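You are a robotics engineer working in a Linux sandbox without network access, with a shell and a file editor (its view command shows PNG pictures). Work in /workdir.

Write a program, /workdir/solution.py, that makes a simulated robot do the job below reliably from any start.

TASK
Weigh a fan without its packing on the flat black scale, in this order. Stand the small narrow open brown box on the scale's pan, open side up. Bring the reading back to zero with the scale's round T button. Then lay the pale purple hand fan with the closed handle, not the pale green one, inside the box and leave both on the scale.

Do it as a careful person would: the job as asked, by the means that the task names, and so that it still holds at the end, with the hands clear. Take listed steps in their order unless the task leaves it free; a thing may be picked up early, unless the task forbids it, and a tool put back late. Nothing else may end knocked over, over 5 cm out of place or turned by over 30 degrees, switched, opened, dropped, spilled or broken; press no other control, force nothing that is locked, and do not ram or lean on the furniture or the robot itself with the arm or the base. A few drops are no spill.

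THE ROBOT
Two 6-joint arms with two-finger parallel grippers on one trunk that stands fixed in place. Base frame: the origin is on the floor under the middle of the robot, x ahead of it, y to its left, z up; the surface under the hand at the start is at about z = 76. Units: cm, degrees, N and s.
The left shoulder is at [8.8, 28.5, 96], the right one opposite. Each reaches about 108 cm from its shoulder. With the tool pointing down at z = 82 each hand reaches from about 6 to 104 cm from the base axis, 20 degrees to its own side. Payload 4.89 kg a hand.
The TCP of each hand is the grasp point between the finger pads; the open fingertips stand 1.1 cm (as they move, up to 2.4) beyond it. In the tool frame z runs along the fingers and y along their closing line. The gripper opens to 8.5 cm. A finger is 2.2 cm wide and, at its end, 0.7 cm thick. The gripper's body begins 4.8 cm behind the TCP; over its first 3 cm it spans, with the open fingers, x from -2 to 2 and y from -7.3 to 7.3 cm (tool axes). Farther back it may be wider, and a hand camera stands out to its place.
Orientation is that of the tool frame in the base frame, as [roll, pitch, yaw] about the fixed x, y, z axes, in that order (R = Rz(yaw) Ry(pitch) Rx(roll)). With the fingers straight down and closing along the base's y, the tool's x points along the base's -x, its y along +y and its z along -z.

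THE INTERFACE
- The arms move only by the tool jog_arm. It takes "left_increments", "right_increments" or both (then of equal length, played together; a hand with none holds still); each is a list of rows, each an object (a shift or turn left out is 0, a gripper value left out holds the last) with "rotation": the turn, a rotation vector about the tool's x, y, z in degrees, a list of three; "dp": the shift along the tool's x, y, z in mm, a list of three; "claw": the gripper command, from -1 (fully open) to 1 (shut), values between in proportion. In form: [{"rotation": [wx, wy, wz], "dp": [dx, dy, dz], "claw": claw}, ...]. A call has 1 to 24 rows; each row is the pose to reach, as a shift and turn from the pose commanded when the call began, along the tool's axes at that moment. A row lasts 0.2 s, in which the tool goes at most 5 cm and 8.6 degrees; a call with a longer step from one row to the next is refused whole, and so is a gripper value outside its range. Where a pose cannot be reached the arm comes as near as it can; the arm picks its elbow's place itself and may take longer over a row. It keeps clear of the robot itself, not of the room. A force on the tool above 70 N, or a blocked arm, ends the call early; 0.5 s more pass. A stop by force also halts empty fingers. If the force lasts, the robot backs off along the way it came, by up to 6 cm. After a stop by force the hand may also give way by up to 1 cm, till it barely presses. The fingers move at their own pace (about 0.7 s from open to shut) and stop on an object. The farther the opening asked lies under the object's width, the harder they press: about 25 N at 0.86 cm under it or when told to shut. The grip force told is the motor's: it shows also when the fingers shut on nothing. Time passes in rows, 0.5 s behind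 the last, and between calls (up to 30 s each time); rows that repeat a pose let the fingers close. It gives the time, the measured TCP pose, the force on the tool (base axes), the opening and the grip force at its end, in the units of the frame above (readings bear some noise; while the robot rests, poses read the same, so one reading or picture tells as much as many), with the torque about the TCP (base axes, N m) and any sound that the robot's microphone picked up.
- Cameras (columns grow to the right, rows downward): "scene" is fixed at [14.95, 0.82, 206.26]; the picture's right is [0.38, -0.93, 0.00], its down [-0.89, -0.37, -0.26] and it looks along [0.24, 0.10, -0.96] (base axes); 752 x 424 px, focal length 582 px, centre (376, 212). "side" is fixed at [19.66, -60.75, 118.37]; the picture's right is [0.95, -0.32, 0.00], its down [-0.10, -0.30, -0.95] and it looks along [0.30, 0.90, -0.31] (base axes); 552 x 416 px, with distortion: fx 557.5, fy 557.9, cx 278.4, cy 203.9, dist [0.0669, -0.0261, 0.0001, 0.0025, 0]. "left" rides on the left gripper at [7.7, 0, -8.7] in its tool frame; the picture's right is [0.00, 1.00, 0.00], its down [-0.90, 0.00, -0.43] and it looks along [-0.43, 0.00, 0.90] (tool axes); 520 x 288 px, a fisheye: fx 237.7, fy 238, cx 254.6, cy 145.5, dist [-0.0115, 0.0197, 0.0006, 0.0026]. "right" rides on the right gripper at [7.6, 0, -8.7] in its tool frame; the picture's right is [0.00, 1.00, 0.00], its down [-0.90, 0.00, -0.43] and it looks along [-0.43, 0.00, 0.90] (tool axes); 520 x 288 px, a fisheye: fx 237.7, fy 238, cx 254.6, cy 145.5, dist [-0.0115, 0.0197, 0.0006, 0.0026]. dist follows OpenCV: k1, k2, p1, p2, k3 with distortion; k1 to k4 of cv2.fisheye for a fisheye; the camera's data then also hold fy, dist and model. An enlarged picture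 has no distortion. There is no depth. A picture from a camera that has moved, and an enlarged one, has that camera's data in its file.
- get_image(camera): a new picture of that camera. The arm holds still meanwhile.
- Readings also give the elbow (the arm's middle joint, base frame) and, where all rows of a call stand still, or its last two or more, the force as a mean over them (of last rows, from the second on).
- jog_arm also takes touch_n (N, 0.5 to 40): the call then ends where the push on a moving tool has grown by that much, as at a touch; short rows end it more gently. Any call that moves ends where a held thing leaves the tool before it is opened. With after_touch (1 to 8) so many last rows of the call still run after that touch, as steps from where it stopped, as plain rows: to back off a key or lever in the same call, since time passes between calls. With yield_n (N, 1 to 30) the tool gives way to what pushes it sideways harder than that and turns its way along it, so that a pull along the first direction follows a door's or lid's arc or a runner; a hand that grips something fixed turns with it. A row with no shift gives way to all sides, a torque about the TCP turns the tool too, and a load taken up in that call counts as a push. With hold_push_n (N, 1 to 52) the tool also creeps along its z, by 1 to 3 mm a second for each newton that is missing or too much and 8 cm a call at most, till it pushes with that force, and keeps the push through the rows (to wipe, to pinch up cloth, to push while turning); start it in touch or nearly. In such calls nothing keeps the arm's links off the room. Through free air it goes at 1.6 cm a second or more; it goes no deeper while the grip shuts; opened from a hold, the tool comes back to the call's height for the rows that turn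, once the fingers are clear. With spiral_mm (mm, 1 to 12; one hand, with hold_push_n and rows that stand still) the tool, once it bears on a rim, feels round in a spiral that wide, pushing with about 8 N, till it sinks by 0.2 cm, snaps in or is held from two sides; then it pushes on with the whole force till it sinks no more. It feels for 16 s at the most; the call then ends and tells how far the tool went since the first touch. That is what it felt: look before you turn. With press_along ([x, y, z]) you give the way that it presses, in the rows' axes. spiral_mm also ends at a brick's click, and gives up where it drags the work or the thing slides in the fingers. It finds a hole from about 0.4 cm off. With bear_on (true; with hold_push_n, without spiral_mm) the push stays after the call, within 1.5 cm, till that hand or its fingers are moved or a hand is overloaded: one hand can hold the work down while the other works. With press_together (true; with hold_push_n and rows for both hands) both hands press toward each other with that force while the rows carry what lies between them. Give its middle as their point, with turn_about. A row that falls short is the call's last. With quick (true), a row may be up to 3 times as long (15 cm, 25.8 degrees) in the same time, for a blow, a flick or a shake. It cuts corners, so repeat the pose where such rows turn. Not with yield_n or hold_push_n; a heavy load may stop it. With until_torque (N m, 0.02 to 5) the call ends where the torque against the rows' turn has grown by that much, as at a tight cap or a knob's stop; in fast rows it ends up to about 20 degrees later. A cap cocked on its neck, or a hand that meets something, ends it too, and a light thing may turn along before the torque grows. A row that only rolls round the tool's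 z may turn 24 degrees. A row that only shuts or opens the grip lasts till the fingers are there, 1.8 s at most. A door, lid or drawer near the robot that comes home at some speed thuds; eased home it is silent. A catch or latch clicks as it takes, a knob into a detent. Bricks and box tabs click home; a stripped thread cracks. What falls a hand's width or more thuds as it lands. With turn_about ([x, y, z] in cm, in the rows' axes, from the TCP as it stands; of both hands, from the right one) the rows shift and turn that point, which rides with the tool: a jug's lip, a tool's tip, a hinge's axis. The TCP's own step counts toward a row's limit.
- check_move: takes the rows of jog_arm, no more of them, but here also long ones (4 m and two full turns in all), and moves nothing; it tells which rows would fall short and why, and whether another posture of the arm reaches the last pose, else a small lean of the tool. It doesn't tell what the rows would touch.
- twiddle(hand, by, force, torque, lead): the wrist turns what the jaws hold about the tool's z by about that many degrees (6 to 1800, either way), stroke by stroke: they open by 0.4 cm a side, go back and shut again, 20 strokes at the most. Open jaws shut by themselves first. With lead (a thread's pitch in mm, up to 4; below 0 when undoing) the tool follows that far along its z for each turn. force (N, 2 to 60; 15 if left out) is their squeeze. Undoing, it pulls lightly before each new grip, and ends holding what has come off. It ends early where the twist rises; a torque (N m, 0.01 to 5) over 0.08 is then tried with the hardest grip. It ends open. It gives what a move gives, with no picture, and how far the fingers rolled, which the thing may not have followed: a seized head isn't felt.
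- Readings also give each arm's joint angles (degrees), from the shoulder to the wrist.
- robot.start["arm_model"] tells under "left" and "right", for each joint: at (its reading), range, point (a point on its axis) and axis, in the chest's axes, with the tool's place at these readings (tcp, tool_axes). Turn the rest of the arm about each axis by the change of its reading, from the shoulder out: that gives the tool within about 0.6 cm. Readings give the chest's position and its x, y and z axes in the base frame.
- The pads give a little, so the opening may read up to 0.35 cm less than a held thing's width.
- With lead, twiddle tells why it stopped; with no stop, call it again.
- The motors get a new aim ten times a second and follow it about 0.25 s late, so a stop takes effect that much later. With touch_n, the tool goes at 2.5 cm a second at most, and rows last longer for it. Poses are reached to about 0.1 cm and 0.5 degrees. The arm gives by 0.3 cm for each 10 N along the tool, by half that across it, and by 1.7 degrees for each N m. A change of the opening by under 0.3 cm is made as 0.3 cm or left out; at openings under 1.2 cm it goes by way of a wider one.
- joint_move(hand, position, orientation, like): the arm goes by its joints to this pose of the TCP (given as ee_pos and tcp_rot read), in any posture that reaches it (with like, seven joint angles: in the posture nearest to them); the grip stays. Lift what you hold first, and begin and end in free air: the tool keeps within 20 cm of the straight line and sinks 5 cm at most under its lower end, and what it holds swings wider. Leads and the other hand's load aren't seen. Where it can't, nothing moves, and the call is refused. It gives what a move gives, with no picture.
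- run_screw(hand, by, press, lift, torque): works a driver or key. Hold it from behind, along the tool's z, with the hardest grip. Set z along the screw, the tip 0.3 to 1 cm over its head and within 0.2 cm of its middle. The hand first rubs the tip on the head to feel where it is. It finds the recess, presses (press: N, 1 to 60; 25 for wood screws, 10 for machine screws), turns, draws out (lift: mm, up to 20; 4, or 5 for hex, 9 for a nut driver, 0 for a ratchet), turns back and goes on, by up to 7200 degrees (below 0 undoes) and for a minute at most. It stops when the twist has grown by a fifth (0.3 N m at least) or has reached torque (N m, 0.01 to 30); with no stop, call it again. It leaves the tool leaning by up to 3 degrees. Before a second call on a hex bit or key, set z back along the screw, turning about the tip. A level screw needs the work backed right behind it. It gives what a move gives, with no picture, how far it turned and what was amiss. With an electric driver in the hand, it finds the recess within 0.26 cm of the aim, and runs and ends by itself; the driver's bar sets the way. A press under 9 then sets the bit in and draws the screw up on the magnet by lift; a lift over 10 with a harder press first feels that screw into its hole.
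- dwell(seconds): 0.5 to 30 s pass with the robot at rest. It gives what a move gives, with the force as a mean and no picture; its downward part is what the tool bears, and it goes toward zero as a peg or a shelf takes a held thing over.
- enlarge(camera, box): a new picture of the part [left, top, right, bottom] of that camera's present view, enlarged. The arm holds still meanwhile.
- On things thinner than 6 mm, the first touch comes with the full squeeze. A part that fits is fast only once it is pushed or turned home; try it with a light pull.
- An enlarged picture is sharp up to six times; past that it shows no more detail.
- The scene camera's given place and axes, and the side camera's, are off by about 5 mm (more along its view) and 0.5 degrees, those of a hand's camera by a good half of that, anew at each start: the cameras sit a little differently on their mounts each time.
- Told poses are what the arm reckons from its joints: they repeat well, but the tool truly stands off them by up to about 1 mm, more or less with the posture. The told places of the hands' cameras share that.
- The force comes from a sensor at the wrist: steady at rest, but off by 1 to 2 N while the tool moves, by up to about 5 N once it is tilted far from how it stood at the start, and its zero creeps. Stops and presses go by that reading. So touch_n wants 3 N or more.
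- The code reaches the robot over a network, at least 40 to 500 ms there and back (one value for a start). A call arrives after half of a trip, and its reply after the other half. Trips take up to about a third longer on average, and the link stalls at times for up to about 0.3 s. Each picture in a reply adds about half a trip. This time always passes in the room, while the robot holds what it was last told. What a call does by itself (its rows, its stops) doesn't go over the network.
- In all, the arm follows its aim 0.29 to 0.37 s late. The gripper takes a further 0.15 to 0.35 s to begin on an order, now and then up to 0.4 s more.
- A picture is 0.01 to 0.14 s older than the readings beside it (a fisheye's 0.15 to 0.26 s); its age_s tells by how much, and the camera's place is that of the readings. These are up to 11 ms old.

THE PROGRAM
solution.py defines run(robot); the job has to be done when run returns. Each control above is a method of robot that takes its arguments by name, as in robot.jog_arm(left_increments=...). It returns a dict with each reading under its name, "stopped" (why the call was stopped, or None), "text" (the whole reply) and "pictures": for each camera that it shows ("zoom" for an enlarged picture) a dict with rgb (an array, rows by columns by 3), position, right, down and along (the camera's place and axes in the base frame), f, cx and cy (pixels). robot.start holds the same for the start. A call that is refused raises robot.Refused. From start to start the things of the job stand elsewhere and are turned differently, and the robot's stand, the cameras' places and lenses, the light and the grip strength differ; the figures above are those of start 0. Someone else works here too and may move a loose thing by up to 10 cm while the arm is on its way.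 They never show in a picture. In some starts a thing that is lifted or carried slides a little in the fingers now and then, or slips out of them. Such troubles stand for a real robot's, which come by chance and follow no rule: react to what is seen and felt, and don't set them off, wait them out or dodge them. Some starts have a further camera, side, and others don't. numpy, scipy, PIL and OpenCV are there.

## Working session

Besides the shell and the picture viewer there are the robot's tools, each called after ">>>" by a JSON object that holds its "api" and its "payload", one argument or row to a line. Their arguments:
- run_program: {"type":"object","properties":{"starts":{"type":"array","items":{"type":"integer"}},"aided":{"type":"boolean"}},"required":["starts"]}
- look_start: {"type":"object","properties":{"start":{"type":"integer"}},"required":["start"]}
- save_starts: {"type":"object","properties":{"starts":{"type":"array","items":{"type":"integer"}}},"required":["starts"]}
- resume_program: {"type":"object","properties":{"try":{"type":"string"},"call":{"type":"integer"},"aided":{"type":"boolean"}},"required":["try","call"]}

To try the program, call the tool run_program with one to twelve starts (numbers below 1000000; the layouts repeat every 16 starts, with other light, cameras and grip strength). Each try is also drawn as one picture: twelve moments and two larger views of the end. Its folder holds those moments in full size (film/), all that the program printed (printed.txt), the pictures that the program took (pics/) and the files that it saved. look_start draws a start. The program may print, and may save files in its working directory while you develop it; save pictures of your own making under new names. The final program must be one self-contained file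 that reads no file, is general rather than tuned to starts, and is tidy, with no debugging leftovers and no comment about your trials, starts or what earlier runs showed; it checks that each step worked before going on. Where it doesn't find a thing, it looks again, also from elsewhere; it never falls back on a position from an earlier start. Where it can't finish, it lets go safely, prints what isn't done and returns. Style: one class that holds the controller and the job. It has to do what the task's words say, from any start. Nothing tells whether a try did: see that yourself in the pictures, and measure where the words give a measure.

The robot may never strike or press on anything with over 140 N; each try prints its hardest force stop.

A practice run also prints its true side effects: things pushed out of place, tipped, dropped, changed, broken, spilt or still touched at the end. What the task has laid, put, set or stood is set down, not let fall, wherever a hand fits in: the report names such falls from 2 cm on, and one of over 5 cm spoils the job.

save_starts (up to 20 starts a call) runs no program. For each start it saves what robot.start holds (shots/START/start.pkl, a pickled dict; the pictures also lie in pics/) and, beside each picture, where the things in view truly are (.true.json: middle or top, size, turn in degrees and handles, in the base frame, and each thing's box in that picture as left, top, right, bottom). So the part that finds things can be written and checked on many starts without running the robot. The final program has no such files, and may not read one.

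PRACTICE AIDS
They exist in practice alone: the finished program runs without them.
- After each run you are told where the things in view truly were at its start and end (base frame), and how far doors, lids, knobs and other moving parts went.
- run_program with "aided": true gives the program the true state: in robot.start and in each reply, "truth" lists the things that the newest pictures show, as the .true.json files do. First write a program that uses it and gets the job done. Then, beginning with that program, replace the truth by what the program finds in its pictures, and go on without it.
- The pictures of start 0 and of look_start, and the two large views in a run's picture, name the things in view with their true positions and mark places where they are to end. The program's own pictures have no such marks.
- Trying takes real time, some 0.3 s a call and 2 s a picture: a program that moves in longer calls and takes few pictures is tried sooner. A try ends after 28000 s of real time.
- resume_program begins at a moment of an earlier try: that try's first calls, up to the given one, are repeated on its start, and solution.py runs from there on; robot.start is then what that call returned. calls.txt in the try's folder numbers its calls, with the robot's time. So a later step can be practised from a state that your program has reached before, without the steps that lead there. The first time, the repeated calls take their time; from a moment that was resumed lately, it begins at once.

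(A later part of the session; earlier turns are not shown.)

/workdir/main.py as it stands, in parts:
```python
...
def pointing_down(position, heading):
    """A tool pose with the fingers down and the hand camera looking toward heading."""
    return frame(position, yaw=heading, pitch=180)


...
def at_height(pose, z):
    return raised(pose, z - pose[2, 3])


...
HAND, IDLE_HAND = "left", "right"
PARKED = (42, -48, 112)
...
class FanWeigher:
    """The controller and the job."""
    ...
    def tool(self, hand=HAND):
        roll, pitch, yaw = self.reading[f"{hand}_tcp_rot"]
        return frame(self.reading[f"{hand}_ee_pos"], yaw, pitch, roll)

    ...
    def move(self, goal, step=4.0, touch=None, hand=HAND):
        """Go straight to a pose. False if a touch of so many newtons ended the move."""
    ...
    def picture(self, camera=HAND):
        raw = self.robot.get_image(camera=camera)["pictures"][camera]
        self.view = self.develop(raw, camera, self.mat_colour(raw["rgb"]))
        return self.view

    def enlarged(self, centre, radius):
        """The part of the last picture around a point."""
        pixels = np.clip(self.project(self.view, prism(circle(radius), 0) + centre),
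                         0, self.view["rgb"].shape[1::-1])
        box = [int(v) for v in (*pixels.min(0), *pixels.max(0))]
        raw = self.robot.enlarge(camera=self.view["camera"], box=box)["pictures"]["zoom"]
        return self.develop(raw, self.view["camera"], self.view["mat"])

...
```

>>> {"api": "run_program", "payload": {
  "starts": [3,7],
  "aided": true
}}

```text
start 3: the program ran to its end; ended at 195 s after 133 calls; force stops 0; side effects: fan was dropped, not set down; picture: runs/009_start3/film.png
truly, at the start (base frame, cm): fan box middle [35.1, -6.3, 79.5], turned 2.0 degrees; bench scale pan top [65.8, -5.0, 77.8], turned -90.0 degrees; bench scale tare button middle [55.4, -10.5, 77.9], slid to -0.0 (shut 0.0, open 0.2); finished fan middle [66.0, 12.6, 79.2], turned -176.0 degrees; fan box top [35.1, -6.3, 76.1], turned 2.0 degrees; purple fan power button middle [62.1, 12.4, 79.4], slid to -0.0 (shut 0.0, open 0.1); handle cover middle [63.1, 12.4, 79.0], turned -176.0 degrees; handle cover middle [61.1, 29.0, 79.0], turned 180.0 degrees; finished fan middle [64.0, 29.0, 79.2], turned 180.0 degrees; ink pad middle [69.0, -40.0, 76.8], turned -90.0 degrees; bench scale middle [64.0, -5.0, 76.9], turned -90.0 degrees; rubber stamp middle [71.0, -22.0, 79.9], turned -90.0 degrees; lot card middle [58.0, -25.0, 76.1], turned -90.0 degrees; vane wheel middle [76.0, 48.0, 98.5], turned to 0.0 degrees (shut 0.0, open 360.0)
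truly, at the end (base frame, cm): fan box middle [66.0, -5.8, 81.3], turned -2.0 degrees; bench scale pan top [65.8, -5.0, 77.8], turned -90.0 degrees; bench scale tare button middle [55.4, -10.5, 77.9], slid to -0.0 (shut 0.0, open 0.2); finished fan middle [65.0, -6.1, 81.4], turned -95.0 degrees; fan box top [66.0, -5.8, 77.9], turned -2.0 degrees; purple fan power button middle [64.7, -10.0, 81.6], slid to -0.0 (shut 0.0, open 0.1); handle cover middle [64.8, -8.9, 81.1], turned -95.0 degrees; rubber stamp middle [71.0, -22.0, 79.9], turned -90.0 degrees; bench scale middle [64.0, -5.0, 76.9], turned -90.0 degrees; lot card middle [58.0, -25.0, 76.1], turned -90.0 degrees; shipping carton middle [101.2, -23.5, 85.5], turned -90.0 degrees; ink pad middle [69.0, -40.0, 76.8], turned -90.0 degrees
truly, parts that move: bench scale tare button slides from 0 (shut) to 2 (open) mm: -0 at the start, -0 to 1.5 on the way, -0 at the end; purple fan power button slides from 0 (shut) to 1 (open) mm: -0 at the start, -0 to -0 on the way, -0 at the end; vane wheel turns from 0 (shut) to 360 (open) degrees: 0 at the start, 0 to 0 on the way, 0 at the end; green fan power button slides from 0 (shut) to 1 (open) mm: -0 at the start, -0 to -0 on the way, -0 at the end; fan impeller turns from 0 (shut) to 360 (open) degrees: -0 at the start, -7.9 to -0 on the way, -7.9 at the end; fan impeller turns from 0 (shut) to 360 (open) degrees: -0 at the start, -0 to -0 on the way, 0 at the end; fan impeller turns from 0 (shut) to 360 (open) degrees: 0 at the start, 0 to 0 on the way, 0 at the end; fan impeller turns from 0 (shut) to 360 (open) degrees: 0 at the start, 0 to 0 on the way, 0 at the end
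Trying to stand the box on the pan: the box isn't where it was seen.
Trying to lay the purple fan in the box: nothing was felt where a surface should be.
Trying to bring the reading to zero: the display can't be read.
Trying to stand the box on the pan: the box isn't where it was seen.
Trying to stand the box on the pan: the arm fell short of its goal.
Trying to stand the box on the pan: the arm fell short of its goal.
Trying to stand the box on the pan: the arm fell short of its goal.
Trying to stand the box on the pan: the arm fell short of its goal.
Not done: stand the box on the pan; bring the reading to zero; lay the purple fan in the box; check the result.
t 194.6 134 calls

start 7: the program crashed; ended at 32 s after 23 calls; force stops 0; side effects: none; picture: runs/009_start7/film.png
truly, at the start (base frame, cm): fan box middle [34.0, 26.5, 79.5], turned -125.0 degrees; bench scale pan top [65.8, 0.0, 77.8], turned -90.0 degrees; bench scale tare button middle [55.4, -5.5, 77.9], slid to -0.0 (shut 0.0, open 0.2); finished fan middle [66.0, 17.6, 79.2], turned -176.0 degrees; fan box top [34.0, 26.5, 76.1], turned -125.0 degrees; vane wheel middle [76.0, 53.0, 98.5], turned to 0.0 degrees (shut 0.0, open 360.0); green fan power button middle [60.0, 34.0, 79.4], slid to -0.0 (shut 0.0, open 0.1); handle cover middle [61.1, 34.0, 79.0], turned -180.0 degrees; finished fan middle [64.0, 34.0, 79.2], turned 180.0 degrees; air tester switch middle [65.6, 70.0, 81.1], turned to 0.0 degrees (shut 0.0, open 90.0); zero key middle [53.8, 69.5, 78.5], slid to -0.0 (shut 0.0, open 0.2); tally counter middle [55.0, 72.0, 77.1], turned -90.0 degrees; count key middle [53.8, 73.6, 78.5], slid to -0.0 (shut 0.0, open 0.2); lot card middle [58.0, -20.0, 76.1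], turned -90.0 degrees; bench scale middle [64.0, 0.0, 76.9], turned -90.0 degrees; rubber stamp middle [71.0, -17.0, 79.9], turned -90.0 degrees
truly, at the end (base frame, cm): fan box middle [34.0, 26.5, 79.5], turned -125.0 degrees; bench scale pan top [65.8, 0.0, 77.8], turned -90.0 degrees; bench scale tare button middle [55.4, -5.5, 77.9], slid to -0.0 (shut 0.0, open 0.2); finished fan middle [66.0, 17.6, 79.2], turned -176.0 degrees; fan box top [34.0, 26.5, 76.1], turned -125.0 degrees; rubber stamp middle [71.0, -17.0, 79.9], turned -90.0 degrees; bench scale middle [64.0, 0.0, 76.9], turned -90.0 degrees; lot card middle [58.0, -20.0, 76.1], turned -90.0 degrees; ink pad middle [69.0, -35.0, 76.8], turned -90.0 degrees; shipping carton middle [101.2, -18.5, 85.5], turned -90.0 degrees; handle cover middle [63.1, 17.4, 79.0], turned -176.0 degrees; purple fan power button middle [62.1, 17.4, 79.4], slid to -0.0 (shut 0.0, open 0.1); fan impeller middle [71.0, 18.0, 78.3], turned to -0.0 degrees (shut 0.0, open 360.0)
truly, parts that move: bench scale tare button slides from 0 (shut) to 2 (open) mm: -0 at the start, -0 to -0 on the way, -0 at the end; vane wheel turns from 0 (shut) to 360 (open) degrees: 0 at the start, 0 to 0 on the way, 0 at the end; green fan power button slides from 0 (shut) to 1 (open) mm: -0 at the start, -0 to -0 on the way, -0 at the end; air tester switch turns from 0 (shut) to 90 (open) degrees: 0 at the start, 0 to 0 on the way, 0 at the end; zero key slides from 0 (shut) to 2 (open) mm: -0 at the start, -0 to -0 on the way, -0 at the end; count key slides from 0 (shut) to 2 (open) mm: -0 at the start, -0 to -0 on the way, -0 at the end; purple fan power button slides from 0 (shut) to 1 (open) mm: -0 at the start, -0 to -0 on the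 way, -0 at the end; fan impeller turns from 0 (shut) to 360 (open) degrees: -0 at the start, -0 to -0 on the way, -0 at the end
Trying to stand the box on the pan: the arm fell short of its goal.
t 31.7 24 calls
Traceback (most recent call last):
  File "solution.py", line 649, in run
    pending[0][1]()
    ~~~~~~~~~~~~~^^
  File "solution.py", line 578, in stand_box
    self.locate(BOX)
    ~~~~~~~~~~~^^^^^
  File "solution.py", line 691, in g
    try: r=f(self,*a,**k)
           ~^^^^^^^^^^^^^
  File "solution.py", line 450, in locate
    self.travel(pointing_down((*middle[:2], LOOK_Z), yaw_of(self.tool())))
    ~~~~~~~~~~~^^^^^^^^^^^^^^^^^^^^^^^^^^^^^^^^^^^^^^^^^^^^^^^^^^^^^^^^^^^
  File "solution.py", line 205, in travel
    self.move(pose)
    ~~~~~~~~~^^^^^^
  File "solution.py", line 198, in move
    raise RuntimeError("the arm fell short of its goal")
RuntimeError: the arm fell short of its goal

During handling of the above exception, another exception occurred:

Traceback (most recent call last):
  File "solution.py", line 705, in run
    try: w.run()
         ~~~~~^^
  File "solution.py", line 655, in run
    self.let_go()
    ~~~~~~~~~~~^^
  File "solution.py", line 557, in let_go
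    self.release(1)
    ~~~~~~~~~~~~^^^
  File "solution.py", line 542, in release
    self.move(raised(self.tool(), 5), 0.6)
    ~~~~~~~~~^^^^^^^^^^^^^^^^^^^^^^^^^^^^^
  File "solution.py", line 198, in move
    raise RuntimeError("the arm fell short of its goal")
RuntimeError: the arm fell short of its goal
```

```bash
cd /workdir; cut -c1-210 runs/009_start3/log.txt | grep -v "enlarge" | head -160; tail -12 runs/009_start7/log.txt | cut -c1-200
```

```text
1 jog_arm t 1.3 [54.06, 14.89, 105.21] [179.9, 0.0, 179.9] F [-0.1, 0.0, 0.0] gap 8.53  
2 jog_arm t 3.8 [54.05, 14.88, 105.21] [179.9, 0.0, 179.9] F [-0.3, -0.2, 0.3] gap 8.53  
3 get_image {'camera': 'scene'} [('n box', [35.1, -6.3, 79.5], 2.0, 0), ('d fan', [66.0, 12.6, 79.2], -176.0, 0), ('d fan', [64.0, 29.0, 79.2], 180.0, 0), ('scale', [64.0, -5.0, 76.9], -90.0, 0)]
   >> search [[pic] scale [55 5]] -> [[1.00 <65.14 -4.47 74.10 y0.2 t0>] [1.00 <65.14 -4.47 74.10 y-179.8 t0>] [1.00 <65.14 -4.47 74.10 y0.2 t0>]]  0.6s
4 jog_arm t 5.8 [54.04, 14.87, 105.95] [179.9, 0.0, 179.9] F [-0.1, -0.2, -0.2] gap 8.53  
5 jog_arm t 8.1 [65.12, -4.5, 106.01] [179.9, 0.0, 179.9] F [-0.3, 0.3, -0.3] gap 8.53  
6 get_image {'camera': 'left'} [('n box', [35.1, -6.3, 79.5], 2.0, 0), ('d fan', [66.0, 12.6, 79.2], -176.0, 0), ('scale', [64.0, -5.0, 76.9], -90.0, 0), ('d fan', [64.0, 29.0, 79.2], 180.0, 0)]
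   >> search [[pic] scale [65.14 -4.47 75.1 ]] -> [[1.00 <64.56 -4.78 75.52 y-0.3 t0>] [1.00 <64.56 -4.78 75.52 y179.7 t0>] [1.00 <64.56 -4.78 75.52 y-0.3 t0>]]  0.6s
   >> locate [scale] -> <64.56 -4.78 75.52 y-0.3 t0>  1.3s
7 jog_arm t 10.3 [64.57, -4.75, 102.06] [179.9, 0.0, -175.1] F [-0.5, -0.3, 0.3] gap 8.53  
8 get_image {'camera': 'left'} 
10 jog_arm t 14.4 [64.59, -4.75, 101.96] [-179.8, 0.2, 85.2] F [0.0, -0.4, -0.2] gap 8.53  
11 get_image {'camera': 'left'} 
   >> calibrate [] -> None [ 0.47 -0.19 -0.57] 1.4s
13 jog_arm t 16.1 [64.58, -4.75, 106.01] [-179.8, 0.2, 85.2] F [-0.1, -0.4, -0.2] gap 8.53  
14 get_image {'camera': 'left'} 
   >> search [[pic] scale [64.56 -4.78 76.52]] -> [[1.00 <64.18 -4.84 76.00 y-0.3 t0>] [1.00 <64.18 -4.84 76.00 y179.7 t0>] [1.00 <64.27 -4.84 76.00 y-0.3 t0>]]  0.3s
   >> locate [scale] -> <64.18 -4.84 76.00 y-0.3 t0>  0.4s
   >> find_button [<64.18 -4.84 76.00 y-0.3 t0>] -> [0.88 [ 55.42 -10.35  78.1 ]]  0.0s
16 get_image {'camera': 'scene'} 
   >> search [[pic] box [55 5]] -> [[1.00 <35.52 -6.04 74.56 y92.8 t0>] [1.00 <35.52 -6.04 74.56 y-87.2 t0>] [0.42 <90.56 -12.90 76.58 y90.7 t0>]]  0.5s
17 jog_arm t 20.0 [35.54, -5.98, 105.86] [179.9, 0.2, 85.2] F [0.2, 0.0, 0.2] gap 8.53  
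18 get_image {'camera': 'left'} [('n box', [35.1, -6.3, 79.5], 2.0, 0), ('d fan', [66.0, 12.6, 79.2], -176.0, 0), ('scale', [64.0, -5.0, 76.9], -90.0, 0)]
   >> search [[pic] box [35.52 -6.04 78.06]] -> [[1.00 <35.09 -6.15 76.00 y92.0 t0>] [1.00 <35.09 -6.15 76.00 y-88.0 t0>] [0.53 <35.18 -8.80 76.00 y91.9 t0>]]  0.3s
   >> locate [box] -> <35.09 -6.15 76.00 y92.0 t0>  0.9s
19 jog_arm t 21.7 [35.53, -5.99, 105.87] [179.9, 0.2, 85.2] F [0.0, -0.2, -0.1] gap 8.53  
20 jog_arm t 22.9 [35.05, -6.13, 105.99] [180.0, -0.1, 91.9] F [-0.1, -0.2, -0.1] gap 8.53  
21 jog_arm t 25.0 [35.16, -6.19, 87.99] [180.0, -0.1, 91.9] F [-0.5, -0.1, 0.1] gap 8.53  
22 get_image {'camera': 'left'} [('n box', [38.9, -11.7, 79.5], 3.0, 0), ('d fan', [66.0, 12.6, 79.2], -176.0, 0), ('scale', [64.0, -5.0, 76.9], -90.0, 0)]
   !! confirm [pic box] the box isn't where it was seen
   !! pick [box] the box isn't where it was seen
23 jog_arm t 26.4 [35.16, -6.19, 88.0] [180.0, -0.1, 91.9] F [-0.4, -0.4, 0.0] gap 8.53  
24 jog_arm t 29.3 [35.12, -6.19, 93.04] [180.0, -0.1, 91.9] F [-0.1, -0.1, -0.2] gap 8.53  
25 jog_arm t 30.6 [35.12, -6.19, 93.03] [180.0, -0.1, 91.9] F [-0.1, 0.0, -0.2] gap 8.53  
26 jog_arm t 32.5 [35.1, -6.14, 106.05] [180.0, -0.1, 91.9] F [-0.3, -0.1, -0.4] gap 8.53  
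27 get_image {'camera': 'left'} [('n box', [39.2, -12.0, 79.5], 3.0, 0), ('d fan', [66.0, 12.6, 79.2], -176.0, 0), ('scale', [64.0, -5.0, 76.9], -90.0, 0)]
   >> search [[pic] box [35.09 -6.15 79.5 ]] -> [[0.99 <39.27 -12.01 76.00 y93.3 t0>] [0.99 <39.27 -12.01 76.00 y-86.7 t0>] [0.39 <39.01 -7.19 76.00 y93.0 t0>]]  0.3s
   >> locate [box] -> <39.27 -12.01 76.00 y93.3 t0>  0.4s
28 jog_arm t 34.2 [35.11, -6.14, 106.04] [180.0, -0.1, 91.9] F [-0.2, -0.3, -0.3] gap 8.53  
29 jog_arm t 35.7 [39.23, -12.08, 105.92] [180.0, -0.1, 93.0] F [-0.2, 0.1, -0.3] gap 8.53  
30 jog_arm t 37.8 [39.38, -11.98, 88.03] [179.9, -0.1, 93.5] F [0.1, -0.3, 0.5] gap 8.53  
31 get_image {'camera': 'left'} 
   >> confirm [pic box] -> <39.21 -11.89 76.00 y93.1 t0> 1.00 0.0s
32 jog_arm t 39.2 [39.22, -11.92, 85.02] [180.0, 0.3, 93.5] F [-0.5, 0.1, -0.1] gap 8.53  
33 jog_arm t 42.1 [39.23, -11.91, 81.04] [180.0, -0.1, 93.0] F [0.0, 0.0, 0.0] gap 8.53  
34 jog_arm t 44.0 [39.27, -11.89, 81.13] [180.0, -0.1, 93.0] F [-0.1, 0.3, 2.8] gap 7.33  
   >> pick [box] -> None  0.1s
35 jog_arm t 45.6 [39.19, -11.9, 89.18] [180.0, -0.1, 93.0] F [0.1, 0.1, -0.4] gap 7.33  
36 jog_arm t 47.3 [45.99, -4.7, 89.26] [-179.9, 0.0, 89.8] F [-0.3, -0.7, -0.6] gap 7.33  
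37 jog_arm t 49.4 [65.96, -5.0, 89.35] [179.8, 0.0, 89.3] F [-0.5, -0.2, -0.2] gap 7.33  
38 jog_arm t 54.8 [65.98, -4.89, 82.93] [179.8, 0.0, 89.8] F [0.0, -0.2, 0.8] gap 7.33 stopped in row 24 (left hand): the force on the tool changed by as much as was a 
   >> lower [<65.98 -4.85 82.80 y-90.3 t180>] -> 0.13  0.0s
39 jog_arm t 56.5 [65.98, -4.89, 82.93] [179.9, 0.0, 89.8] F [-0.3, -0.3, 0.4] gap 8.53  
40 jog_arm t 59.4 [66.01, -4.88, 87.94] [179.9, 0.0, 89.8] F [-0.1, -0.4, -0.2] gap 8.53  
41 jog_arm t 60.7 [66.01, -4.88, 87.94] [179.9, 0.0, 89.8] F [-0.2, -0.2, -0.2] gap 8.53  
42 jog_arm t 62.8 [65.99, -4.84, 106.0] [179.9, 0.0, 89.8] F [-0.5, -0.1, -0.3] gap 8.53  
43 get_image {'camera': 'left'} [('n box', [66.0, -5.0, 81.3], 0.0, 0), ('d fan', [66.0, 12.6, 79.2], -176.0, 0), ('scale', [64.0, -5.0, 76.9], -90.0, 0), ('d fan', [64.0, 29.0, 79.2], 180.0, 0)]
   >> search [[pic] box [65.99 -4.89 81.43]] -> [[1.00 <65.99 -4.87 77.80 y89.9 t0>] [1.00 <65.98 -4.87 77.80 y-90.1 t0>] [0.39 <66.03 -7.16 76.00 y-89.6 t0>]]  0.3s
   >> locate [box] -> <65.99 -4.87 77.80 y89.9 t0>  0.3s
44 jog_arm t 64.5 [64.21, -4.85, 106.02] [179.8, 0.0, 89.8] F [-0.2, -0.2, 0.3] gap 8.53  
45 get_image {'camera': 'left'} 
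   >> search [[pic] scale [64.18 -4.84 77.  ]] -> [[0.98 <64.16 -4.88 76.00 y-0.3 t0>] [0.98 <64.16 -4.88 76.00 y179.7 t0>] [0.22 <63.06 -3.07 76.00 y16.2 t0>]]  0.3s
   >> locate [scale] -> <64.16 -4.88 76.00 y-0.3 t0>  0.4s
   >> find_button [<64.16 -4.88 76.00 y-0.3 t0>] -> [0.88 [ 55.44 -10.39  78.1 ]]  0.0s
47 get_image {'camera': 'left'} 
   >> search [[pic] scale [64.16 -4.88 77.  ]] -> [[0.99 <64.17 -4.89 76.00 y179.7 t0>] [0.98 <64.17 -4.89 76.00 y-0.3 t0>] [0.12 <57.83 -9.23 76.00 y117.5 t0>]]  0.4s
   >> locate [scale] -> <64.17 -4.89 76.00 y179.7 t0>  0.4s
   >> find_button [<64.17 -4.89 76.00 y-0.3 t0>] -> [0.87 [ 55.42 -10.4   78.1 ]]  0.0s
49 jog_arm t 69.3 [55.4, -10.39, 106.01] [-179.8, -0.3, 179.7] F [0.1, 0.0, 0.0] gap 8.53  
50 jog_arm t 71.4 [55.43, -10.37, 88.47] [-180.0, 0.0, 179.7] F [-0.3, -0.1, 0.1] gap 8.53  
51 get_image {'camera': 'left'} 
   >> confirm [pic scale] -> <64.48 -5.04 76.00 y-0.5 t0> 0.96 0.0s
52 jog_arm t 74.0 [55.42, -10.36, 88.48] [-180.0, 0.0, 179.7] F [0.0, -0.1, 0.0] gap 0.0  
53 jog_arm t 75.5 [55.46, -10.36, 81.92] [-180.0, 0.0, 179.7] F [-0.2, -0.7, 0.4] gap 0.0  
54 jog_arm t 79.2 [55.48, -10.37, 80.29] [-180.0, 0.0, 179.7] F [-0.1, -0.2, 2.2] gap 0.0 stopped in row 16 (left hand): the force on the tool changed by as much as was a ['heard: click']
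   >> lower [<55.42 -10.40 80.45 y-0.3 t180>] -> -0.16  0.0s
55 jog_arm t 80.9 [55.4, -10.44, 90.39] [-180.0, 0.0, 179.7] F [-0.4, -0.4, -0.4] gap 0.0  
56 jog_arm t 83.0 [55.4, -10.45, 90.39] [-180.0, 0.0, 179.7] F [-0.4, -0.3, -0.6] gap 8.53  
57 get_image {'camera': 'left'} 
   >> reads_zero [] -> True  0.1s
59 jog_arm t 85.1 [55.37, -10.46, 105.96] [-180.0, 0.0, 179.7] F [-0.3, -0.4, -0.4] gap 8.53  
60 jog_arm t 86.8 [66.02, -4.88, 105.99] [-180.0, 0.0, 179.7] F [-0.2, -0.4, -0.2] gap 8.53  
61 get_image {'camera': 'left'} 
   >> search [[pic] box [65.99 -4.87 81.3 ]] -> [[0.99 <66.16 -4.93 77.80 y90.1 t0>] [0.99 <66.16 -4.93 77.80 y-89.9 t0>] [0.12 <66.59 -13.45 76.00 y92.4 t0>]]  0.3s
   >> locate [box] -> <66.16 -4.93 77.80 y90.1 t0>  0.3s
62 get_image {'camera': 'scene'} 
   >> search [[pic] purple fan [55 5]] -> [[0.93 <69.91 12.89 77.41 y-175.4 t0>] [0.38 <62.56 13.15 76.00 y1.9 t0>] [0.33 <55.24 -20.57 78.46 y-95.5 t0>]]  0.8s
63 jog_arm t 90.2 [64.94, 12.45, 106.11] [-180.0, 0.0, 179.7] F [-0.1, -0.3, 0.0] gap 8.53  
64 get_image {'camera': 'left'} [('n box', [66.0, -5.0, 81.3], 0.0, 0), ('d fan', [66.0, 12.6, 79.2], -176.0, 0), ('d fan', [64.0, 29.0, 79.2], 180.0, 0), ('scale', [64.0, -5.0, 76.9], -90.0, 0)]
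   >> search [[pic] purple fan [64.88 12.49 79.91]] -> [[0.98 <71.08 13.10 76.00 y-176.6 t0>] [0.57 <71.09 13.10 76.00 y5.1 t0>] [0.33 <55.77 1.89 77.80 y4.5 t0>]]  0.5s
   >> locate [purple fan] -> <71.08 13.10 76.00 y-176.6 t0>  1.3s
65 jog_arm t 92.0 [64.94, 12.45, 106.11] [-180.0, 0.0, 179.7] F [-0.3, -0.3, -0.1] gap 8.53  
66 jog_arm t 95.5 [71.04, 13.08, 105.98] [-179.9, -0.1, 93.3] F [-0.1, -0.3, 0.5] gap 8.53  
67 jog_arm t 97.6 [71.11, 13.08, 88.78] [180.0, -0.1, 93.3] F [-0.1, 0.1, 0.2] gap 8.53  
68 get_image {'camera': 'left'} 
   >> confirm [pic purple fan] -> <70.97 13.07 76.00 y-176.4 t0> 0.97 0.1s
69 jog_arm t 99.1 [70.99, 13.05, 85.82] [180.0, -0.1, 93.8] F [-0.3, -0.2, 0.0] gap 8.53  
70 jog_arm t 102.0 [70.95, 13.15, 81.86] [180.0, -0.1, 93.3] F [-0.3, -0.5, 0.3] gap 8.53  
71 jog_arm t 103.8 [70.94, 13.15, 81.89] [180.0, -0.1, 93.3] F [-0.1, 0.1, 1.2] gap 5.4  
   >> pick [purple fan] -> None  0.1s
72 jog_arm t 105.7 [70.91, 13.15, 94.05] [179.9, -0.1, 93.3] F [-0.2, -0.2, -1.3] gap 5.52  
73 get_image {'camera': 'left'} [('n box', [66.0, -5.0, 81.3], 0.0, 0), ('d fan', [66.1, 12.6, 90.5], -176.0, 5), ('d fan', [64.0, 29.0, 79.2], 180.0, 0), ('scale', [64.0, -5.0, 76.9], -90.0, 0)]
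   >> fan_in_hand [pic] -> <0.15 0.01 7.26 y89.6 t180> [0.96 <71.33 13.15 87.98 y-176.3 t5>] 0.1s
74 jog_arm t 109.4 [66.2, 0.02, 94.15] [-179.7, -0.1, 179.8] F [0.0, -0.2, -1.5] gap 5.52  
75 get_image {'camera': 'left'} [('n box', [66.0, -5.0, 81.3], 0.0, 0), ('d fan', [66.3, -4.9, 90.7], -89.0, 4), ('scale', [64.0, -5.0, 76.9], -90.0, 0), ('d fan', [64.0, 29.0, 79.2], 180.0, 0)]
   >> fan_in_hand [pic] -> <0.07 -0.09 7.07 y89.7 t180> [0.96 <66.31 0.34 88.17 y-89.9 t5>] 0.1s
   >> confirm [pic box] -> <66.04 -5.01 77.80 y90.3 t0> 0.97 0.0s
76 jog_arm t 110.9 [65.92, -0.03, 93.27] [-179.9, -0.1, -179.7] F [-0.1, -0.4, -1.0] gap 5.52  
77 jog_arm t 114.0 [65.95, -0.08, 88.41] [-179.7, -0.1, 179.9] F [-0.2, -0.2, -1.1] gap 5.52  
78 jog_arm t 115.8 [65.97, -0.98, 88.54] [-179.7, -0.1, 179.9] F [-0.9, -0.1, -1.3] gap 5.52  
79 jog_arm t 119.7 [65.96, -1.05, 84.54] [-179.3, -0.1, -179.6] F [0.2, 0.3, 1.0] gap 5.4  
   !! lower [<65.93 -1.03 85.27 y0.1 t180>] nothing was felt where a surface should be
80 jog_arm t 122.1 [65.85, -1.27, 105.94] [-179.8, -0.1, -179.6] F [-0.4, -0.4, -1.8] gap 5.4  
81 jog_arm t 123.4 [66.04, -4.96, 105.99] [-179.8, -0.1, -179.6] F [-0.2, 0.0, -1.4] gap 5.4  
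82 get_image {'camera': 'left'} [('n box', [65.9, -5.5, 81.3], 1.0, 0), ('d fan', [66.2, -10.0, 102.9], -89.0, 2), ('scale', [64.0, -5.0, 76.9], -90.0, 0), ('d fan', [64.0, 29.0, 79.2], 180.0, 0)]
   >> search [[pic] box [66.04 -5.01 81.3 ]] -> [[0.99 <66.07 -5.38 77.80 y91.0 t0>] [0.99 <66.07 -5.38 77.80 y-89.0 t0>] [0.43 <70.97 -0.45 77.80 y-1.4 t0>]]  0.3s
   >> locate [box] -> <66.07 -5.38 77.80 y91.0 t0>  0.3s
83 jog_arm t 125.0 [64.49, -5.09, 105.99] [-179.8, -0.1, -179.6] F [0.0, -0.3, -1.2] gap 5.4  
84 get_image {'camera': 'left'} [('n box', [65.9, -5.5, 81.3], 1.0, 0), ('d fan', [64.6, -10.1, 102.9], -89.0, 2), ('scale', [64.0, -5.0, 76.9], -90.0, 0), ('d fan', [64.0, 29.0, 79.2], 180.0, 0)]
   >> search [[pic] scale [64.48 -5.04 77.  ]] -> [[0.51 <61.65 -2.57 76.00 y88.8 t0>] [0.51 <61.65 -2.57 76.00 y-91.2 t0>] [0.09 <58.13 -8.79 76.00 y115.8 t0>]]  0.4s
85 get_image {'camera': 'scene'} 
   >> search [[pic] scale [55 5]] -> [[0.46 <66.65 45.72 76.00 y90.7 t0>] [0.46 <66.65 45.72 76.00 y-89.3 t0>] [0.28 <110.38 7.53 77.80 y4.4 t0>]]  0.6s
86 jog_arm t 129.9 [66.74, 45.81, 106.25] [179.6, 0.3, -179.7] F [-0.2, -0.5, -1.9] gap 5.35  
87 get_image {'camera': 'left'} [('n box', [65.9, -5.5, 81.3], 1.0, 0), ('d fan', [67.1, 40.7, 103.1], -86.0, 2), ('d fan', [64.0, 29.0, 79.2], 180.0, 0)]
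   >> search [[pic] scale [66.65 45.72 77.  ]] -> [[0.77 <67.38 46.03 76.00 y89.7 t0>] [0.77 <67.38 46.03 76.00 y-90.3 t0>] [0.34 <72.61 46.12 76.00 y91.7 t0>]]  0.4s
   >> locate [scale] -> <67.38 46.03 76.00 y89.7 t0>  1.5s
   >> find_button [<67.38 46.03 76.00 y89.7 t0>] -> [0.72 [73.96 36.39 78.1 ]]  0.0s
89 get_image {'camera': 'left'} 
   !! reads_zero [] the display can't be read
91 jog_arm t 132.0 [66.76, 45.77, 106.03] [179.6, 0.3, -179.7] F [-0.3, -0.3, -1.5] gap 5.35  
92 jog_arm t 135.7 [66.1, -5.43, 106.05] [-179.9, 0.0, -179.6] F [-0.3, -0.1, -1.5] gap 5.35  
93 get_image {'camera': 'left'} [('n box', [65.9, -5.5, 81.3], 1.0, 0), ('d fan', [66.5, -10.5, 102.9], -83.0, 5), ('scale', [64.0, -5.0, 76.9], -90.0, 0), ('d fan', [64.0, 29.0, 79.2], 180.0, 0)]
   >> search [[pic] box [66.07 -5.38 81.3 ]] -> [[0.73 <66.18 -5.86 76.00 y92.6 t0>] [0.73 <66.18 -5.86 76.00 y-87.4 t0>] [0.11 <66.63 -14.48 76.00 y-86.9 t0>]]  0.3s
   >> locate [box] -> <66.18 -5.86 76.00 y92.6 t0>  0.4s
94 jog_arm t 138.0 [66.1, -5.41, 106.1] [-179.9, 0.0, -179.6] F [-0.3, -0.3, -0.3] gap 8.53  ['heard: thud, thud']
95 jog_arm t 141.5 [66.16, -5.87, 105.96] [-179.7, -0.1, 92.5] F [-0.1, -0.1, -0.2] gap 8.53  
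96 jog_arm t 143.6 [66.24, -5.87, 88.0] [179.9, 0.2, 92.5] F [-0.1, -0.3, 0.0] gap 8.53  
97 get_image {'camera': 'left'} [('n box', [66.0, -5.8, 81.3], -2.0, 0), ('d fan', [65.0, -6.1, 81.4], -95.0, 0), ('scale', [64.0, -5.0, 76.9], -90.0, 0), ('d fan', [64.0, 29.0, 79.2], 180.0, 0)]
   !! confirm [pic box] the box isn't where it was seen
   !! pick [box] the box isn't where it was seen
98 jog_arm t 145.8 [66.2, -5.89, 106.03] [179.9, 0.2, 92.5] F [-0.3, -0.4, -0.5] gap 8.53  
99 get_image {'camera': 'left'} [('n box', [66.0, -5.8, 81.3], -2.0, 0), ('d fan', [65.0, -6.1, 81.4], -95.0, 0), ('scale', [64.0, -5.0, 76.9], -90.0, 0)]
   >> search [[pic] box [66.18 -5.86 79.5 ]] -> [[0.00 <61.07 -8.40 76.00 y0.8 t0>] [0.00 <61.07 -8.40 76.00 y-179.2 t0>] [0.00 <70.69 -5.78 76.00 y84.8 t0>]]  0.4s
100 get_image {'camera': 'scene'} 
   >> search [[pic] box [55 5]] -> [[0.43 <90.95 -12.06 76.00 y91.3 t0>] [0.43 <90.95 -12.06 76.00 y-88.7 t0>] [0.00 <90.69 17.32 75.93 y0.7 t0>]]  0.7s
101 jog_arm t 150.6 [55.03, 5.0, 105.98] [179.9, 0.2, 179.8] F [-0.4, -0.2, -0.1] gap 8.53  
102 jog_arm t 152.2 [54.98, 4.97, 116.01] [-180.0, -0.2, -179.8] F [-0.7, 0.1, -0.2] gap 8.53  
103 get_image {'camera': 'left'} 
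   >> search [[pic] box [55 5]] -> [[0.83 <91.00 -32.67 76.00 y89.6 t0>] [0.83 <91.00 -32.67 76.00 y-90.4 t0>] [0.26 <96.21 -8.79 76.00 y3.7 t0>]]  0.5s
104 jog_arm t 154.5 [54.98, 4.96, 106.0] [-180.0, -0.1, -179.8] F [-0.3, -0.1, -0.2] gap 8.53  
105 jog_arm t 156.6 [71.73, -12.43, 105.93] [-179.9, 0.0, -179.8] F [0.0, -0.2, 0.1] gap 8.53  
   !! locate [box] the arm fell short of its goal
106 jog_arm t 157.9 [71.72, -12.42, 105.99] [-179.9, 0.1, -179.8] F [-0.2, -0.3, -0.3] gap 8.53  
107 jog_arm t 159.7 [66.12, -5.87, 106.05] [-179.9, 0.0, -179.8] F [-0.4, -0.6, -0.6] gap 8.53  
108 get_image {'camera': 'left'} 
   >> search [[pic] box [66.18 -5.86 79.5 ]] -> [[0.19 <71.24 -12.10 76.00 y84.6 t0>] [0.19 <71.24 -12.10 76.00 y-95.4 t0>] [0.00 <68.55 -4.82 76.00 y107.2 t0>]]  0.3s
109 get_image {'camera': 'scene'} 
   >> search [[pic] box [55 5]] -> [[0.28 <106.41 -6.85 76.02 y7.0 t0>] [0.28 <106.41 -6.85 76.02 y-173.1 t0>] [0.11 <89.12 -13.64 74.97 y111.0 t0>]]  0.5s
110 jog_arm t 162.6 [54.97, 5.01, 106.05] [-179.9, 0.0, -179.8] F [-0.1, -0.4, -0.3] gap 8.53  
111 jog_arm t 164.3 [55.02, 5.0, 116.0] [179.8, -0.2, 179.7] F [-0.4, -0.4, -0.6] gap 8.53  
   >> find_button [<64.01 0.06 76.00 y-0.3 t0>] -> [0.89 [55.26 -5.45 78.1 ]]  0.0s
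16 get_image {'camera': 'scene'} 
   >> search [[pic] box [55 5]] -> [[0.42 <91.08 -7.66 76.00 y89.7 t0>] [0.42 <91.08 -7.66 76.00 y-90.3 t0>] [0.31 <91.02 -26.84 76.02 y90.1 t0>]]  0.5s
17 jog_arm t 23.0 [54.99, 5.06, 106.01] [179.7, 0.0, 179.9] F [0.4, -0.2, -0.3] gap 8.53  
18 jog_arm t 24.8 [55.02, 5.0, 115.94] [-179.6, 0.0, 179.8] F [-0.2, 0.5, -0.9] gap 8.53  
19 get_image {'camera': 'left'} [('n box', [34.0, 26.5, 79.5], -125.0, 0), ('d fan', [66.0, 17.6, 79.2], -176.0, 0), ('scale', [64.0, 0.0, 76.9], -90.0, 0)]
   >> search [[pic] box [55 5]] -> [[0.57 <94.18 -39.43 76.00 y-56.1 t0>] [0.55 <94.19 -39.44 76.00 y124.0 t0>] [0.50 <96.06 -3.33 76.00 y2.7 t0>]]  0.4s
20 jog_arm t 27.0 [55.1, 5.05, 106.07] [-179.6, 0.0, 179.8] F [0.2, 0.1, 0.5] gap 8.53  
21 jog_arm t 29.3 [71.18, -13.34, 105.98] [-179.4, 0.4, 179.8] F [0.1, 0.6, -0.1] gap 8.53  
   !! locate [box] the arm fell short of its goal
22 jog_arm t 30.6 [71.24, -13.36, 105.91] [-179.5, 0.3, 179.9] F [-0.1, 0.6, 0.1] gap 8.53  
23 jog_arm t 31.7 [71.09, -13.26, 106.52] [-179.4, 0.4, 179.8] F [-0.2, 0.0, -0.4] gap 8.53  
```

```bash
cd /workdir; cat main.py wrap_dev.py > solution.py; cat >> solution.py <<'E'
def _exp(self):
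    t=[t for t in self.robot.start['truth'] if t['name']=='bench scale pan'][0]['top']
    c=np.array([t[0]-1.8,t[1],76])
    self.move(at_height(self.tool(IDLE_HAND), PARKED[2]), hand=IDLE_HAND)
    self.move(pointing_down(PARKED, 0), hand=IDLE_HAND)
    self.move(at_height(self.tool(),108))
    for hd,hs in ((15,(40,26,16)),(-105,(16,26,40))):
        for h in hs:
            off=np.array([-5,4,0]) if h==40 else 0
            self.move(pointing_down(c+off+(0,0,h),hd)); self.picture(); self.enlarged(c,16)
FanWeigher.run=_exp
E
```

```text
(no output)
```

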